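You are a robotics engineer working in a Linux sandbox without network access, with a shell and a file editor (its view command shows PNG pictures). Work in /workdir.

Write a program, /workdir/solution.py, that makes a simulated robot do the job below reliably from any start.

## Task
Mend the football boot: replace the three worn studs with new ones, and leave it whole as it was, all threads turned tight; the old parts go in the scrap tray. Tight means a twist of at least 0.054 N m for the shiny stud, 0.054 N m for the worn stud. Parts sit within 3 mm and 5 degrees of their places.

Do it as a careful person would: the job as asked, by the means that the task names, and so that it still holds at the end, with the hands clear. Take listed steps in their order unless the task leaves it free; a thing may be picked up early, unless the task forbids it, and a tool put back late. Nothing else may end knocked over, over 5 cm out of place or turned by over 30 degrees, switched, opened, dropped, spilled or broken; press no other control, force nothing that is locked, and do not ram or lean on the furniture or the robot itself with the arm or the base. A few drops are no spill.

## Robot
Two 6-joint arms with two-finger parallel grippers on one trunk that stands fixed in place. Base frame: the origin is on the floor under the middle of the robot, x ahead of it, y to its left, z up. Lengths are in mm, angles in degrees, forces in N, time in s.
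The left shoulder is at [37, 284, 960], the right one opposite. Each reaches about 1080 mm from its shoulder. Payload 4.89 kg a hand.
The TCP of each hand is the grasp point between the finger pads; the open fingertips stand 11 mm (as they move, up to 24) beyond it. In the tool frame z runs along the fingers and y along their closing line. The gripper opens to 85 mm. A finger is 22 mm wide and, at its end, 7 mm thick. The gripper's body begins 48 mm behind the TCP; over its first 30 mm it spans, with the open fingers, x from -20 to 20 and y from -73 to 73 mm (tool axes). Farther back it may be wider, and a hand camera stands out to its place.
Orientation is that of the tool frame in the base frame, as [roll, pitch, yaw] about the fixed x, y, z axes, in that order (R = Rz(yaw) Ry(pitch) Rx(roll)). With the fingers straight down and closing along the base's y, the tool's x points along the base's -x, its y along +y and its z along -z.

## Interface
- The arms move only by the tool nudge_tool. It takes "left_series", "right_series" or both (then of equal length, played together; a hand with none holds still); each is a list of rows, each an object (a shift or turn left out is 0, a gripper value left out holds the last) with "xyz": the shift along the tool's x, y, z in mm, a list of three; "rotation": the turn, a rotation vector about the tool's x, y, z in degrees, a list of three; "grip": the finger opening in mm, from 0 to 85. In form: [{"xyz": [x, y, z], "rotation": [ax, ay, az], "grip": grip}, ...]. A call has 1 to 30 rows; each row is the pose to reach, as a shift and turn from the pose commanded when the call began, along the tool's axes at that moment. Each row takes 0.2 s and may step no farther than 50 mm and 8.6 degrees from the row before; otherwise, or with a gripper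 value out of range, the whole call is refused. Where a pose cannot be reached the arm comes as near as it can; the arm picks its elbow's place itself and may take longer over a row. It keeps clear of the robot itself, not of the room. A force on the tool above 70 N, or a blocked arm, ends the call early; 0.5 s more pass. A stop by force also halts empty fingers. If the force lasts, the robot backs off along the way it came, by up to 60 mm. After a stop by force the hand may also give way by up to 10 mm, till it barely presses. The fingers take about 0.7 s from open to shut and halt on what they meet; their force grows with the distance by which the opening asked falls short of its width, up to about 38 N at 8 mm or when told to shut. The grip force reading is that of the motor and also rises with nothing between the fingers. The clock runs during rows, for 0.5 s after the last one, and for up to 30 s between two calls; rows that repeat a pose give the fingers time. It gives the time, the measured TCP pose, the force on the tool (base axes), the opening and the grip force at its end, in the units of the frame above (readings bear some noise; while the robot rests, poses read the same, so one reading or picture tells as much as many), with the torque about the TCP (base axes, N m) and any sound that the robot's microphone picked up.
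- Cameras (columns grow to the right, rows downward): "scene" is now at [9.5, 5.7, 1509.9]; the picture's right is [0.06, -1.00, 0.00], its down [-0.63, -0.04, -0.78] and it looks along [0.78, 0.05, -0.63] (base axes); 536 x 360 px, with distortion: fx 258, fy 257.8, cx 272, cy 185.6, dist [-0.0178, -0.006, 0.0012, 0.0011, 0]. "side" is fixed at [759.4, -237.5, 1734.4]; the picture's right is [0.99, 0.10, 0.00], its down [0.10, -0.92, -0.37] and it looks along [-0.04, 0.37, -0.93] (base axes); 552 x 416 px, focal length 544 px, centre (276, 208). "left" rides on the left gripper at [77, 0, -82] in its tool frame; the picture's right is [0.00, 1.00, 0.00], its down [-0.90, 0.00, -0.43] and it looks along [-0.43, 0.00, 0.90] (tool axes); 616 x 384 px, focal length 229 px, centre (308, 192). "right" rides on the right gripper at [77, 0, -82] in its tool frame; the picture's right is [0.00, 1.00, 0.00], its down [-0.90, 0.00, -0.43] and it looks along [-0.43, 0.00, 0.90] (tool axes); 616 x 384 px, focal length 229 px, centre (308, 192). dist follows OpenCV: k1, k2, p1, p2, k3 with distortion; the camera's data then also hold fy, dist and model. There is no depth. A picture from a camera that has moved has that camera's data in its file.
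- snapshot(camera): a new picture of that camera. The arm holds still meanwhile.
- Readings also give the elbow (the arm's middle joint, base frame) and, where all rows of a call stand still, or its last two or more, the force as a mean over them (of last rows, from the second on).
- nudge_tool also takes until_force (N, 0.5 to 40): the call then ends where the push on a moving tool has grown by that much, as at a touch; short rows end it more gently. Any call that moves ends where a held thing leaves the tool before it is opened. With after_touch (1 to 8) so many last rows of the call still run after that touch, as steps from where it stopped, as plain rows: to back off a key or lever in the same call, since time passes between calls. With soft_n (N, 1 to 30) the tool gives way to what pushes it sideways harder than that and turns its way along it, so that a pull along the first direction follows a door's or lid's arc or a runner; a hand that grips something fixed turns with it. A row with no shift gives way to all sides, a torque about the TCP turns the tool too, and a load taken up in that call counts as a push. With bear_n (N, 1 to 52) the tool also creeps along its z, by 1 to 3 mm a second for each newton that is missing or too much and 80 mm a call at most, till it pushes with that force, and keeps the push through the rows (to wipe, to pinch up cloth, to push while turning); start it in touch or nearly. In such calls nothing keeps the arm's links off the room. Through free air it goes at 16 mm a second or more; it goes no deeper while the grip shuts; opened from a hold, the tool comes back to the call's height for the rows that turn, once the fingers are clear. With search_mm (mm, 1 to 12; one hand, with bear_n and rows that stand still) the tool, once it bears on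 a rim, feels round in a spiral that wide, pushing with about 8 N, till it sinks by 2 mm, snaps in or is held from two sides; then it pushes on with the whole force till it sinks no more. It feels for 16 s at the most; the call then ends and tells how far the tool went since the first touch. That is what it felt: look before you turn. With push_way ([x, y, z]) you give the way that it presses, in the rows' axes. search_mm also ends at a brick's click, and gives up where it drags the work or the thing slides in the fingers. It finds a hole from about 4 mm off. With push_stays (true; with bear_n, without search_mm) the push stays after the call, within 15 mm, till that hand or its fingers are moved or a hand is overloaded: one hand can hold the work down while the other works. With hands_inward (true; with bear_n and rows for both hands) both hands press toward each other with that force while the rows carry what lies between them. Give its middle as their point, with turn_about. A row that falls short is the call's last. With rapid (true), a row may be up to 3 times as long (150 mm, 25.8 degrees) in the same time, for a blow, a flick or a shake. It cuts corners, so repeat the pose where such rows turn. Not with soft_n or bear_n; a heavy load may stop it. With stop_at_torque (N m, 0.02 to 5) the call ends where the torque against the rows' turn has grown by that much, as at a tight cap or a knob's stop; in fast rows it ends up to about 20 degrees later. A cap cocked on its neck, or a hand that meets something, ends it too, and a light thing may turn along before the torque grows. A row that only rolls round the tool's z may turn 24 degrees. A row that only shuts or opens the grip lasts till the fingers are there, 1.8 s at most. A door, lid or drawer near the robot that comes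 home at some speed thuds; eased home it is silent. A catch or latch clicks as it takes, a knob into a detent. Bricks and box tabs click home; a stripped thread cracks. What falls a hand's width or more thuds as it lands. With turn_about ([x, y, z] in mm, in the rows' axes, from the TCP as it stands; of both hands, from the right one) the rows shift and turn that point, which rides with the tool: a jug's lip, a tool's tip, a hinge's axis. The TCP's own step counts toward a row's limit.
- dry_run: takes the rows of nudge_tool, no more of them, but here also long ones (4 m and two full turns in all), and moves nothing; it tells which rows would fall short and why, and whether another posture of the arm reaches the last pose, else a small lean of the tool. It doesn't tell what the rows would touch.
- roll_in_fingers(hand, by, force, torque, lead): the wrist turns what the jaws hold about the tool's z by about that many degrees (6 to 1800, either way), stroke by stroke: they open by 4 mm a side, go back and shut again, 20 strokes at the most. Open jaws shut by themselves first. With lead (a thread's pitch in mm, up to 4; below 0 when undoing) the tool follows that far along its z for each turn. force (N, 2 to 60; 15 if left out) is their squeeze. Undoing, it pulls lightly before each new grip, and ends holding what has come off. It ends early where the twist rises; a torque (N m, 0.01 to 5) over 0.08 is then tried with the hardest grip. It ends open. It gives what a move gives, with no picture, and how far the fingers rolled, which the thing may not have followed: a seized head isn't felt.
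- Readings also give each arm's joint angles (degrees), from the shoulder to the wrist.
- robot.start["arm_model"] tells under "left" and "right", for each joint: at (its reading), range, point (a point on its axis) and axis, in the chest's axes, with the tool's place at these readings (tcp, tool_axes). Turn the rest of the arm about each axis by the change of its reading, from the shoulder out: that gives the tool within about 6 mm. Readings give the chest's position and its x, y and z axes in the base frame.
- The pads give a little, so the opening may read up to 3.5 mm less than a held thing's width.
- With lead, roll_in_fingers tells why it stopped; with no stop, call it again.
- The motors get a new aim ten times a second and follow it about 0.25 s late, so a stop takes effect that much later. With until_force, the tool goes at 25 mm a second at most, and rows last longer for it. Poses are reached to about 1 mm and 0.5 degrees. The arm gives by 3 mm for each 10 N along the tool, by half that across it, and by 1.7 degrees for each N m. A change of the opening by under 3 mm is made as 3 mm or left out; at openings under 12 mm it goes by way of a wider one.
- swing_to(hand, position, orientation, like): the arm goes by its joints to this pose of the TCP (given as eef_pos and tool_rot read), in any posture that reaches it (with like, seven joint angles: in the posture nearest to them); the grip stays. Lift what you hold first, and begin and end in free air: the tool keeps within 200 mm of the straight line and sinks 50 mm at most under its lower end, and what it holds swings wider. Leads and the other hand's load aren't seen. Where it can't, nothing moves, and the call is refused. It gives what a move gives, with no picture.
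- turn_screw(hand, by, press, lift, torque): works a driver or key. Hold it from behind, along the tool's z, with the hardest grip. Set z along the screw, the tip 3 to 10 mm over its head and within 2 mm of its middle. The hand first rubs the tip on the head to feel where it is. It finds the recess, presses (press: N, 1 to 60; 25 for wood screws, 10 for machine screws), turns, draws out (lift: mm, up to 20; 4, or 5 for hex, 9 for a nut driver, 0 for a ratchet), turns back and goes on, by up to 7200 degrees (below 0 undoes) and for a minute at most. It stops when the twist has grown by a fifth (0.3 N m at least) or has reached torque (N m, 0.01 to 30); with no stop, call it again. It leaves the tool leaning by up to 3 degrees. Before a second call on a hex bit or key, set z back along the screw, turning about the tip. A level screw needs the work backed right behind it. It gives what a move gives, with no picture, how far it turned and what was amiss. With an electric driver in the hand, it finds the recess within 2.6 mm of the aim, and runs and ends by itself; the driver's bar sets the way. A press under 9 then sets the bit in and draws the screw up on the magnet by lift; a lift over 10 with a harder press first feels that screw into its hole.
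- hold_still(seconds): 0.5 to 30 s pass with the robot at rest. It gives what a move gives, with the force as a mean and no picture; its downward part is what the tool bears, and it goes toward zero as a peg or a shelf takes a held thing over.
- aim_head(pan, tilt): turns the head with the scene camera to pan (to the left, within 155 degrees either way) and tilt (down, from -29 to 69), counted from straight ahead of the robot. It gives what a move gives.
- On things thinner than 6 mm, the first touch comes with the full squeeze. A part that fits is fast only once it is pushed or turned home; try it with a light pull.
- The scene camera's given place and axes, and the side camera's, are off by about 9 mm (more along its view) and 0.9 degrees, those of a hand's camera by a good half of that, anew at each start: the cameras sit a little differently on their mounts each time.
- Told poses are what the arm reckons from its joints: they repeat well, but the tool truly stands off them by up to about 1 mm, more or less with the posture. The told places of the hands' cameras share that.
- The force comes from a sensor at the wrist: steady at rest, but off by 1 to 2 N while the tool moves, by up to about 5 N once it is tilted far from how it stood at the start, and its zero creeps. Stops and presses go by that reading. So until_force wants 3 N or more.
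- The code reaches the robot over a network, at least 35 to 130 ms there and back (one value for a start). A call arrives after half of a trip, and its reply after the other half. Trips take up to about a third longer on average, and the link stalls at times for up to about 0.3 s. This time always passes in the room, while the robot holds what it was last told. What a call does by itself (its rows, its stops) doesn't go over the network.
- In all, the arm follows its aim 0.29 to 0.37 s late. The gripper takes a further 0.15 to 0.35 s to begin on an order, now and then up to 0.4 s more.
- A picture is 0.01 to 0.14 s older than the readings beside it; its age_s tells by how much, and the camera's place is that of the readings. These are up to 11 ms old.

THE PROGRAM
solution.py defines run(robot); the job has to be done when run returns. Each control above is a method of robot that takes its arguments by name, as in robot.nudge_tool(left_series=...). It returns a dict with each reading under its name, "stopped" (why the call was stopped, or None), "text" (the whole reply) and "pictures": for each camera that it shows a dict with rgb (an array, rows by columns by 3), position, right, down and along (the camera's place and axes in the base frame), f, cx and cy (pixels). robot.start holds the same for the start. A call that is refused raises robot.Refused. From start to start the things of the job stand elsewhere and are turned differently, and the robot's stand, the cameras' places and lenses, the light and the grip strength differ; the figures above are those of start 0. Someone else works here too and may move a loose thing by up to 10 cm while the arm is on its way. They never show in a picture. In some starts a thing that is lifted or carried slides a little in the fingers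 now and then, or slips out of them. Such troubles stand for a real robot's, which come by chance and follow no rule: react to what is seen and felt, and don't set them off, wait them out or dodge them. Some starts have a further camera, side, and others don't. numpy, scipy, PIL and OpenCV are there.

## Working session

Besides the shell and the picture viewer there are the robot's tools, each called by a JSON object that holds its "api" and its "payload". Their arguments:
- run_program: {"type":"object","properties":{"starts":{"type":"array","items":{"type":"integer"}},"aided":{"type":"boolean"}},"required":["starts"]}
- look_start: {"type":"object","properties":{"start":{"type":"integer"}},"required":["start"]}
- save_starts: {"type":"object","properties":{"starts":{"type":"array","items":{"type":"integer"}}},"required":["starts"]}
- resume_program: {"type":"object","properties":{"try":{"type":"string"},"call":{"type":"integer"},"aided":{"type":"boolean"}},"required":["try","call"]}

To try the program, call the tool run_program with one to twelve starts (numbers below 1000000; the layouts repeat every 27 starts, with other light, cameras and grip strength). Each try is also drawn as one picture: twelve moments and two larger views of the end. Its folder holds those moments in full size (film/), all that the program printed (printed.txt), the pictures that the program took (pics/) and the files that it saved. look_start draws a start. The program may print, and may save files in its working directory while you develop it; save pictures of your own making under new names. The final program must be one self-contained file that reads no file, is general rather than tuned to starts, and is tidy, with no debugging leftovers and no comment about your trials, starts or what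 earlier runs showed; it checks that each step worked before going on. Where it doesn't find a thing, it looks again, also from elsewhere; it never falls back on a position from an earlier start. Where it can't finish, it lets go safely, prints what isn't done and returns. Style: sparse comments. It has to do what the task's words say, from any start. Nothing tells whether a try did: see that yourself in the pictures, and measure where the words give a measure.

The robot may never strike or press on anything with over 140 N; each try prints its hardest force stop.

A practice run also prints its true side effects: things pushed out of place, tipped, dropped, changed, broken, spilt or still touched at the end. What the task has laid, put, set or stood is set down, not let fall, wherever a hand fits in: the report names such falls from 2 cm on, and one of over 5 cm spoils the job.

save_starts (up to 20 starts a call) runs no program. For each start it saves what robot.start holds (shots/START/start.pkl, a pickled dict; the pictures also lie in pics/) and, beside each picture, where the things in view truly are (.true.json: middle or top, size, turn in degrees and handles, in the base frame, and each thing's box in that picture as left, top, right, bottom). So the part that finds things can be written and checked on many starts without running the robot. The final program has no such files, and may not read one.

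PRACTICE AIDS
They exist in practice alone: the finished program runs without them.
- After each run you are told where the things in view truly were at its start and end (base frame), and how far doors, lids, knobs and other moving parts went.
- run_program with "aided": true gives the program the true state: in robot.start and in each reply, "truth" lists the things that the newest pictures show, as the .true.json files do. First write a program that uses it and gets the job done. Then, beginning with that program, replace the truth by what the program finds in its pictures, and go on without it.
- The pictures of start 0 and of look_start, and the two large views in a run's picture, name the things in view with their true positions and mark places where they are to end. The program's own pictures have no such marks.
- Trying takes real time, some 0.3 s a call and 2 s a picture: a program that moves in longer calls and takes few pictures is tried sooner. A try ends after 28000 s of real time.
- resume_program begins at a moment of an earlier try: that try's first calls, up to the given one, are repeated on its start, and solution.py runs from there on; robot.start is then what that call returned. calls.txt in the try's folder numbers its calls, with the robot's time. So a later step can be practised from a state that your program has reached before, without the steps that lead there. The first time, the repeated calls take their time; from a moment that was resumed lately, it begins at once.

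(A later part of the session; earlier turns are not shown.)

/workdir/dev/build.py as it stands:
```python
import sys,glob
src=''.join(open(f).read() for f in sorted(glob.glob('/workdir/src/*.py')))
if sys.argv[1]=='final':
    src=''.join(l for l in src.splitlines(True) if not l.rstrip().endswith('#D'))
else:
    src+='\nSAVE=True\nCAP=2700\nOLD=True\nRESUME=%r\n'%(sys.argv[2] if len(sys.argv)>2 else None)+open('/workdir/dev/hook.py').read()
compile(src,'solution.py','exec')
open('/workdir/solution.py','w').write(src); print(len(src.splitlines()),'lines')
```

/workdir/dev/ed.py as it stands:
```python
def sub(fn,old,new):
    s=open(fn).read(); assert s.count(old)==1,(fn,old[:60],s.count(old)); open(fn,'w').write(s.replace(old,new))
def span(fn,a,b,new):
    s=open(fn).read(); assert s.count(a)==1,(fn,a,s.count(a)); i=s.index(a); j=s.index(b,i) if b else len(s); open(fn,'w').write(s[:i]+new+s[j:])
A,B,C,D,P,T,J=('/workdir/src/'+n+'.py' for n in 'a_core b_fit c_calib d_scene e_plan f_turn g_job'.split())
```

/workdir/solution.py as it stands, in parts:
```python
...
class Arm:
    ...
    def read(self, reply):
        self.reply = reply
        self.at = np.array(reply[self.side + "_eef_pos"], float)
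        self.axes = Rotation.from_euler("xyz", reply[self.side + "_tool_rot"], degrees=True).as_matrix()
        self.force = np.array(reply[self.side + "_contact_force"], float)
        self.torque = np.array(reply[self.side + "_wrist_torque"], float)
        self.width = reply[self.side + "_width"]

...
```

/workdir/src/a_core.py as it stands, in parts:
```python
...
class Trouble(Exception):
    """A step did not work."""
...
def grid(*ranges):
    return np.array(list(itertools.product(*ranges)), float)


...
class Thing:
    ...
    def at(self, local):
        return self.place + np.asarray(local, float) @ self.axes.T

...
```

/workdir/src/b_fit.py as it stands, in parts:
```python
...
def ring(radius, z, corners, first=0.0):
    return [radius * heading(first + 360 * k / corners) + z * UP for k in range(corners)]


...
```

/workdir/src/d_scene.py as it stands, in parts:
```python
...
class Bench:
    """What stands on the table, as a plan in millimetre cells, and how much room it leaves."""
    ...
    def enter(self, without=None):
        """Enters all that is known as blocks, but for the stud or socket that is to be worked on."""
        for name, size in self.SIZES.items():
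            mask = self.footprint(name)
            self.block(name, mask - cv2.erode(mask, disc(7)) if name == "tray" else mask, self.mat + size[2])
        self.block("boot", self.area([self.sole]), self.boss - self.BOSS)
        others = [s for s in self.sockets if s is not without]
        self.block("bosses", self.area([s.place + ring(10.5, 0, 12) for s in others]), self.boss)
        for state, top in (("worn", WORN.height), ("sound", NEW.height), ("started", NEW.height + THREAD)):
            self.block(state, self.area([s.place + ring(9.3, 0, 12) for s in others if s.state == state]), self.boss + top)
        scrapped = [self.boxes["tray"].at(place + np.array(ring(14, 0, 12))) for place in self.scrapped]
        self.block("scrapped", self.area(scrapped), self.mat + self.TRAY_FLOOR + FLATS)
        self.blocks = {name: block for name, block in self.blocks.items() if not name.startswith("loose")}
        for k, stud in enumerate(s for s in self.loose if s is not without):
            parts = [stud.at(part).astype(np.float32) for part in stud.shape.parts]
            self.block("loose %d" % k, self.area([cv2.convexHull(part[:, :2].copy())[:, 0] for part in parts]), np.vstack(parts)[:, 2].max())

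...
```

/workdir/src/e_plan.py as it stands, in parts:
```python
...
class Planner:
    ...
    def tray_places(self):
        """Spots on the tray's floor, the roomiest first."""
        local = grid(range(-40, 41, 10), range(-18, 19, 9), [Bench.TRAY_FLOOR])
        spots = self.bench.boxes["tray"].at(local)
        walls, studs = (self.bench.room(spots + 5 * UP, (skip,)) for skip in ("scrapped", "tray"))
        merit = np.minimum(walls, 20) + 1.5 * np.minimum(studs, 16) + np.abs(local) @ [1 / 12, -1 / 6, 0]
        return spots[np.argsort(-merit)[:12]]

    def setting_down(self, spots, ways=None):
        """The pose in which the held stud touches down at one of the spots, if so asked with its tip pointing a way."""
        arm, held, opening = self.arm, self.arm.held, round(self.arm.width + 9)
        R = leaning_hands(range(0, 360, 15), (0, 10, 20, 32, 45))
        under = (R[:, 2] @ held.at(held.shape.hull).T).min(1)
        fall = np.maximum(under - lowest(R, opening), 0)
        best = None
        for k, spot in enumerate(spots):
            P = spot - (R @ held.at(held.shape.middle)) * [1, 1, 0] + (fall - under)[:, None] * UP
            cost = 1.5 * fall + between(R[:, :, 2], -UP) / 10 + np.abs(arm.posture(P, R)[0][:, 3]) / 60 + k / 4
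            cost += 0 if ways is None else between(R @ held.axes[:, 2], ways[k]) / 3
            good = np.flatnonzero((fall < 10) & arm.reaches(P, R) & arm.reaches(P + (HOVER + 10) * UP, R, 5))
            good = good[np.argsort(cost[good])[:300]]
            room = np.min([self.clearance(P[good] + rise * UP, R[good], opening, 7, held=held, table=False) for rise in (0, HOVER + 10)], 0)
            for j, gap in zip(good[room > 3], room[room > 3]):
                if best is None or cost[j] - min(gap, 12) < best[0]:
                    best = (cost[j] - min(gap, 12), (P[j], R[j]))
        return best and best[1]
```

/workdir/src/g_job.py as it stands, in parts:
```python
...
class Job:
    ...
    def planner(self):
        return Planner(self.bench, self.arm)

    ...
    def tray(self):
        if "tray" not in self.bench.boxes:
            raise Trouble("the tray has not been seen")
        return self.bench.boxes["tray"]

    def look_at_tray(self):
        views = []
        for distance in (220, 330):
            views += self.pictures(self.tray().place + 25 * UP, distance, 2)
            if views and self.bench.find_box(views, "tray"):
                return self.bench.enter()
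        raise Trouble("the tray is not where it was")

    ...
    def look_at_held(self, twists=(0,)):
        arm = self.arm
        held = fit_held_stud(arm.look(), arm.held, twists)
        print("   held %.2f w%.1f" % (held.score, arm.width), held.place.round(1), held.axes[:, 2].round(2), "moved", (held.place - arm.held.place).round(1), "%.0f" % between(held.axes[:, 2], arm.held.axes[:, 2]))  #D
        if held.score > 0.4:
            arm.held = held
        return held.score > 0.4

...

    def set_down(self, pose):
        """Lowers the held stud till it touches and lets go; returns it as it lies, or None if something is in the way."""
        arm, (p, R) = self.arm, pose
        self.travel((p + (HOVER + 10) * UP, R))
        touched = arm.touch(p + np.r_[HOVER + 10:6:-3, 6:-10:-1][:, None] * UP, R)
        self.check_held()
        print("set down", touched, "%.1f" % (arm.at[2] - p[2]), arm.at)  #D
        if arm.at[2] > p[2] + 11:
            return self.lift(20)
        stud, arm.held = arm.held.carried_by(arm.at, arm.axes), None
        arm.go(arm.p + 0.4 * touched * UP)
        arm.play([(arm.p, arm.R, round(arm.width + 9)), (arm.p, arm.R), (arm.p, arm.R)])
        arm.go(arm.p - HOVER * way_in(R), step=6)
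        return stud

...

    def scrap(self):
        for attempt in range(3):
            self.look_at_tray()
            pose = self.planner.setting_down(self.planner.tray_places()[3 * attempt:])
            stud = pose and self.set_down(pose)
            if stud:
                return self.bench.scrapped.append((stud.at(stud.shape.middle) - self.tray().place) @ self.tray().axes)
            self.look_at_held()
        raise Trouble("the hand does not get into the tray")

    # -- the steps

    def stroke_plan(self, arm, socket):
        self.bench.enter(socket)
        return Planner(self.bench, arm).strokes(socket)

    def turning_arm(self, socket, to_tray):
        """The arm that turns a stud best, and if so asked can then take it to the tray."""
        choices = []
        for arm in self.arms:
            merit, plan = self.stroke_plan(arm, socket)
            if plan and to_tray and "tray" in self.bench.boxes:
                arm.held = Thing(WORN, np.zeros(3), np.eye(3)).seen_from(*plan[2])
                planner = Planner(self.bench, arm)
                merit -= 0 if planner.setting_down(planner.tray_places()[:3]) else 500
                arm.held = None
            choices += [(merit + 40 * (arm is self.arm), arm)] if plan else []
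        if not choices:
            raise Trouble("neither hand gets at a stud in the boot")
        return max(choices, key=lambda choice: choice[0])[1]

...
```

```bash
cat /tmp/bash_jobs.1000/f055104aabef/stdout
```

```text
1 ([], 1168) supply 6 [] arms llllll sw ['140', '340', '336', '140', '340', '336'] 43s
2 ([], 1147) supply 4 [] arms lllrlr sw ['124', '340', '336', '124', '340', '340'] 33s
3 (['a worn stud is not in the tray'], 1690) supply 6 [('the hand does not get into the tray', ''), ('the hand does not get into the tray', ''), ('the hand does not get into the tray', ''), ('the hand does not get into the tray', ''), ('the hand does not get into the tray', ''), ('the hand does not get into the tray', '')] arms 
4 (['a worn stud is not in the tray'], 1732) supply 6 [('the hand does not get into the tray', ''), ('the hand does not get into the tray', ''), ('the hand does not get into the tray', ''), ('the hand does not get into the tray', ''), ('the hand does not get into the tray', ''), ('the hand does not get into the tray', '')] arms 
5 (['a worn stud is not in the tray'], 1729) supply 6 [('the hand does not get into the tray', ''), ('the hand does not get into the tray', ''), ('the hand does not get into the tray', ''), ('the hand does not get into the tray', ''), ('the hand does not get into the tray', ''), ('the hand does not get into the tray', '')] arms 
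6 ([], 1242) supply 5 [] arms lllrll sw ['104', '340', '336', '124', '340', '336'] 38s
7 (['a worn stud is not in the tray'], 1720) supply 6 [('the hand does not get into the tray', ''), ('the hand does not get into the tray', ''), ('the hand does not get into the tray', ''), ('the hand does not get into the tray', ''), ('the hand does not get into the tray', ''), ('the hand does not get into the tray', '')] arms 
8 (['a worn stud is not in the tray'], 1635) supply 5 [('the hand does not get into the tray', ''), ('the hand does not get into the tray', ''), ('the hand does not get into the tray', ''), ('the hand does not get into the tray', ''), ('the hand does not get into the tray', ''), ('the hand does not get into the tray', '')] arms 
9 ([], 1369) supply 6 [] arms lllllr sw ['108', '340', '336', '108', '340', '340'] 50s
10 ([], 1357) supply 6 [] arms llllll sw ['104', '340', '336', '104', '340', '336'] 48s
11 ([], 1192) supply 6 [] arms llllll sw ['156', '340', '336', '156', '340', '336'] 46s
12 (['a worn stud is not in the tray'], 1667) supply 6 [('the hand does not get into the tray', ''), ('the hand does not get into the tray', ''), ('the hand does not get into the tray', ''), ('the hand does not get into the tray', ''), ('the hand does not get into the tray', ''), ('the hand does not get into the tray', '')] arms
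13 (['a socket is empty'], 2038) supply 10 [('no new stud is to be seen', ''), ('no new stud is to be seen', ''), ('no new stud is to be seen', ''), ('no new stud is to be seen', ''), ('no new stud is to be seen', ''), ('no new stud is to be seen', '')] arms lllll sw ['120', '340', '336', '120', '340'] 38s
14 ([], 1179) supply 6 [] arms llllll sw ['120', '340', '336', '120', '340', '336'] 45s
15 ([], 1242) supply 6 [] arms llllll sw ['124', '340', '336', '124', '340', '336'] 41s
16 (['a worn stud is not in the tray'], 1463) supply 6 [('the hand does not get into the tray', ''), ('the hand does not get into the tray', ''), ('the hand does not get into the tray', ''), ('the hand does not get into the tray', ''), ('the hand does not get into the tray', ''), ('the hand does not get into the tray', '')] arms
17 (['a worn stud is not in the tray'], 1646) supply 6 [('the hand does not get into the tray', ''), ('the hand does not get into the tray', ''), ('the hand does not get into the tray', ''), ('the hand does not get into the tray', ''), ('the hand does not get into the tray', ''), ('the hand does not get into the tray', '')] arms
18 ([], 1194) supply 6 [] arms llllll sw ['156', '340', '336', '156', '340', '336'] 42s
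19 ([], 1163) supply 6 [] arms llllll sw ['136', '340', '336', '136', '340', '336'] 48s
20 ([], 1218) supply 6 [] arms llllll sw ['124', '336', '336', '124', '336', '336'] 41s
21 ([], 1147) supply 6 [] arms llllll sw ['140', '340', '336', '140', '340', '336'] 48s
22 ([], 1213) supply 6 [] arms llllll sw ['124', '340', '336', '124', '340', '336'] 53s
23 ([], 1235) supply 5 [] arms lllrll sw ['104', '336', '336', '124', '336', '336'] 41s
24 (['a worn stud is not in the tray'], 1742) supply 5 [('the hand does not get into the tray', ''), ('the hand does not get into the tray', ''), ('the hand does not get into the tray', ''), ('the hand does not get into the tray', ''), ('the hand does not get into the tray', ''), ('the hand does not get into the tray', '')] arms
25 ([], 1256) supply 6 [] arms lllllr sw ['140', '340', '336', '140', '340', '336'] 49s
26 ([], 1184) supply 5 [] arms lllllr sw ['136', '340', '336', '136', '340', '340'] 43s
```

```bash
cd /workdir/dev && for i in 3 16 12; do grep -v grip /tmp/fake$i.txt | cut -c1-260 | head -16; done
```

```text
== 0 use
survey right 14 [0. 0. 0. 0. 0. 0.] boss 902.7 mat 741.9 {'plate': array([797., -35.]), 'rack': array([ 818., -156.]), 'tray': array([819., 102.])} [('w', np.float64(716.7), np.float64(-56.6)), ('w', np.float64(890.9), np.float64(-64.7)), ('w', np.float64(831.
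== 41.0 take_out [891. -65.]
strokes right [890.9 -64.7 902.7] sweep 140 lean 14 t 48
out at -1
set down True 0.0 [792.24 103.37 776.78]
== 248.0 take_out [832.  -7.]
strokes right [831.9  -7.4 902.7] sweep 336 lean 0 t 259
out at -218
set down True 0.0 [835.71 102.5  774.73]
== 365.0 take_out [717. -57.]
survey left 12 [0. 0. 0. 0. 0. 0.] boss 902.7 mat 741.9 {'plate': array([797., -35.]), 'rack': array([ 818., -156.]), 'tray': array([819., 102.])} [('w', np.float64(716.7), np.float64(-56.6)), ('e', np.float64(890.9), np.float64(-64.7)), ('e', np.float64(831.9
strokes left [716.7 -56.6 902.7] sweep 340 lean 0 t 413
out at -234
Trouble: the hand does not get into the tray
set down True 0.0 [678.61  92.   766.74]
== 0 use
survey right 14 [0. 0. 0. 0. 0. 0.] boss 901.2 mat 740.4 {'plate': array([ 784., -337.]), 'rack': array([ 710., -433.]), 'tray': array([ 949., -293.])} [('w', np.float64(833.5), np.float64(-426.3)), ('w', np.float64(714.0), np.float64(-298.0)), ('w', np.float6
== 39.0 take_out [ 833. -426.]
strokes right [ 833.5 -426.3  901.2] sweep 340 lean 0 t 48
out at -235
set down True 0.0 [ 963.4  -306.91  773.24]
== 153.0 take_out [ 831. -344.]
strokes right [ 830.5 -344.   901.2] sweep 336 lean 0 t 163
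out at -238
set down True 0.0 [ 934.66 -279.09  773.24]
== 267.0 take_out [ 714. -298.]
strokes right [ 714.  -298.   901.2] sweep 340 lean 0 t 274
out at -242
Trouble: the hand does not get into the tray
set down True 0.0 [ 776.31 -169.41  765.2 ]
== 389.0 use
== 0 use
survey right 12 [0. 0. 0. 0. 0. 0.] boss 901.6 mat 740.8 {'plate': array([793., -34.]), 'rack': array([ 846., -148.]), 'tray': array([805., 114.])} [('w', np.float64(830.5), np.float64(-7.0)), ('w', np.float64(716.1), np.float64(-56.3)), ('w', np.float64(890.5
== 30.0 take_out [890. -63.]
strokes right [890.5 -63.4 901.6] sweep 140 lean 14 t 38
out at -1
set down True 0.0 [778.53 113.99 775.63]
== 240.0 take_out [831.  -7.]
strokes right [830.5  -7.  901.6] sweep 336 lean 0 t 250
out at -217
set down True 0.0 [821.88 113.39 773.59]
== 356.0 take_out [716. -56.]
survey left 12 [0. 0. 0. 0. 0. 0.] boss 901.6 mat 740.8 {'plate': array([793., -34.]), 'rack': array([ 846., -148.]), 'tray': array([805., 114.])} [('e', np.float64(830.5), np.float64(-7.0)), ('w', np.float64(716.1), np.float64(-56.3)), ('e', np.float64(890.5)
strokes left [716.1 -56.3 901.6] sweep 340 lean 0 t 403
out at -233
Trouble: the hand does not get into the tray
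set down True 0.0 [678.61  80.   765.61]
```

```bash
cd /workdir/dev && python - <<'E'
from ed import *
sub(D,"np.array(ring(14, 0, 12))","np.array(ring(12, 0, 12))")
sub(P,"local = grid(range(-40, 41, 10), range(-18, 19, 9), [Bench.TRAY_FLOOR])","local = grid(range(-32, 33, 8), range(-12, 13, 12), [Bench.TRAY_FLOOR])")
sub(P,"merit = np.minimum(walls, 20) + 1.5 * np.minimum(studs, 16) + np.abs(local) @ [1 / 12, -1 / 6, 0]","merit = np.minimum(walls, 16) + 1.5 * np.minimum(studs, 16) + np.abs(local) @ [0.2, -0.1, 0]")
sub(P,"/ 60 + k / 4","/ 60 + k / 2")
sub(P,"""                if best is None or cost[j] - min(gap, 12) < best[0]:
                    best = (cost[j] - min(gap, 12), (P[j], R[j]))
        return best and best[1]""","""                choices.append((cost[j] - min(gap, 8), P[j], R[j]))
        return min(choices, key=lambda choice: choice[0])[1:] if choices else None""")
sub(P,"        best = None\n        for k, spot in enumerate(spots):","        choices = []\n        for k, spot in enumerate(spots):")
span(J,"    def scrap(self","    # -- the steps",'''    def scrap(self):
        """Sets the held stud down in the tray: beside the others, or failing that among them."""
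        bench = self.bench
        for attempt in range(3):
            self.look_at_tray()
            spots = self.planner.tray_places()[attempt:]
            if attempt == 2:
                bench.blocks.pop("scrapped", None)
            pose = self.planner.setting_down(spots)
            stud = pose and self.set_down(pose, 18 if attempt == 2 else 11)
            if stud:
                return bench.scrapped.append((stud.at(stud.shape.middle) - self.tray().place) @ self.tray().axes)
            self.look_at_held()
        raise Trouble("the hand does not get into the tray")

''')
sub(J,"    def set_down(self, pose):","    def set_down(self, pose, early=11):")
sub(J,"arm.at[2] > p[2] + 11","arm.at[2] > p[2] + early")
E
export OMP_NUM_THREADS=1 OPENBLAS_NUM_THREADS=1; (python fake.py 3 4 5 7 8 > /tmp/a.txt 2>&1 &  python fake.py 12 16 17 24 0 > /tmp/b.txt 2>&1; wait); sort -n /tmp/a.txt /tmp/b.txt | cut -c1-230; for i in 3 16 12 8; do grep -A2 "out at" /tmp/fake$i.txt | grep "set down"; done
```

```text
0 ([], 1394) supply 6 [] arms lllllr sw ['104', '340', '336', '104', '340', '340'] 72s
3 ([], 1204) supply 6 [] arms rrrrlr sw ['140', '336', '340', '140', '336', '340'] 53s
4 ([], 1216) supply 6 [] arms rrrrrr sw ['168', '336', '340', '168', '336', '340'] 50s
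5 ([], 1190) supply 6 [] arms rrrrrr sw ['168', '336', '340', '168', '336', '340'] 65s
7 ([], 1204) supply 6 [] arms rrrrrr sw ['164', '336', '340', '164', '336', '340'] 54s
8 ([], 1183) supply 5 [] arms lllrll sw ['124', '340', '336', '124', '340', '336'] 50s
12 ([], 1211) supply 6 [] arms rrrrll sw ['140', '336', '340', '140', '336', '340'] 51s
16 ([], 966) supply 6 [] arms rrrrrr sw ['340', '336', '340', '340', '336', '340'] 38s
17 ([], 1234) supply 6 [] arms rrrrll sw ['140', '336', '340', '140', '336', '340'] 59s
24 ([], 1256) supply 5 [] arms lllrll sw ['104', '340', '336', '124', '340', '336'] 41s
set down True 0.0 [790.24 103.37 776.78]
set down True 0.0 [849.36  99.65 774.73]
set down True 0.0 [819.    99.21 774.73]
set down True 0.0 [ 926.04 -270.75  773.24]
set down True 0.0 [ 970.38 -318.1   773.19]
set down True 0.0 [ 949.03 -293.    773.24]
set down True 0.0 [776.41 114.88 775.63]
set down True 0.0 [835.52 110.4  773.59]
set down True 0.0 [805.17 110.34 773.59]
set down True 0.0 [812.85 158.62 776.95]
set down True 0.0 [874.08 155.34 773.57]
set down True 0.0 [842.15 157.33 773.57]
```

```bash
cd /workdir && python dev/build.py dev && python -c "
import ast,sys
src=open('solution.py').read(); exec(compile(src,'s','exec'),{'__name__':'s'}); print('ok')"
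```

```text
1921 lines
ok
```

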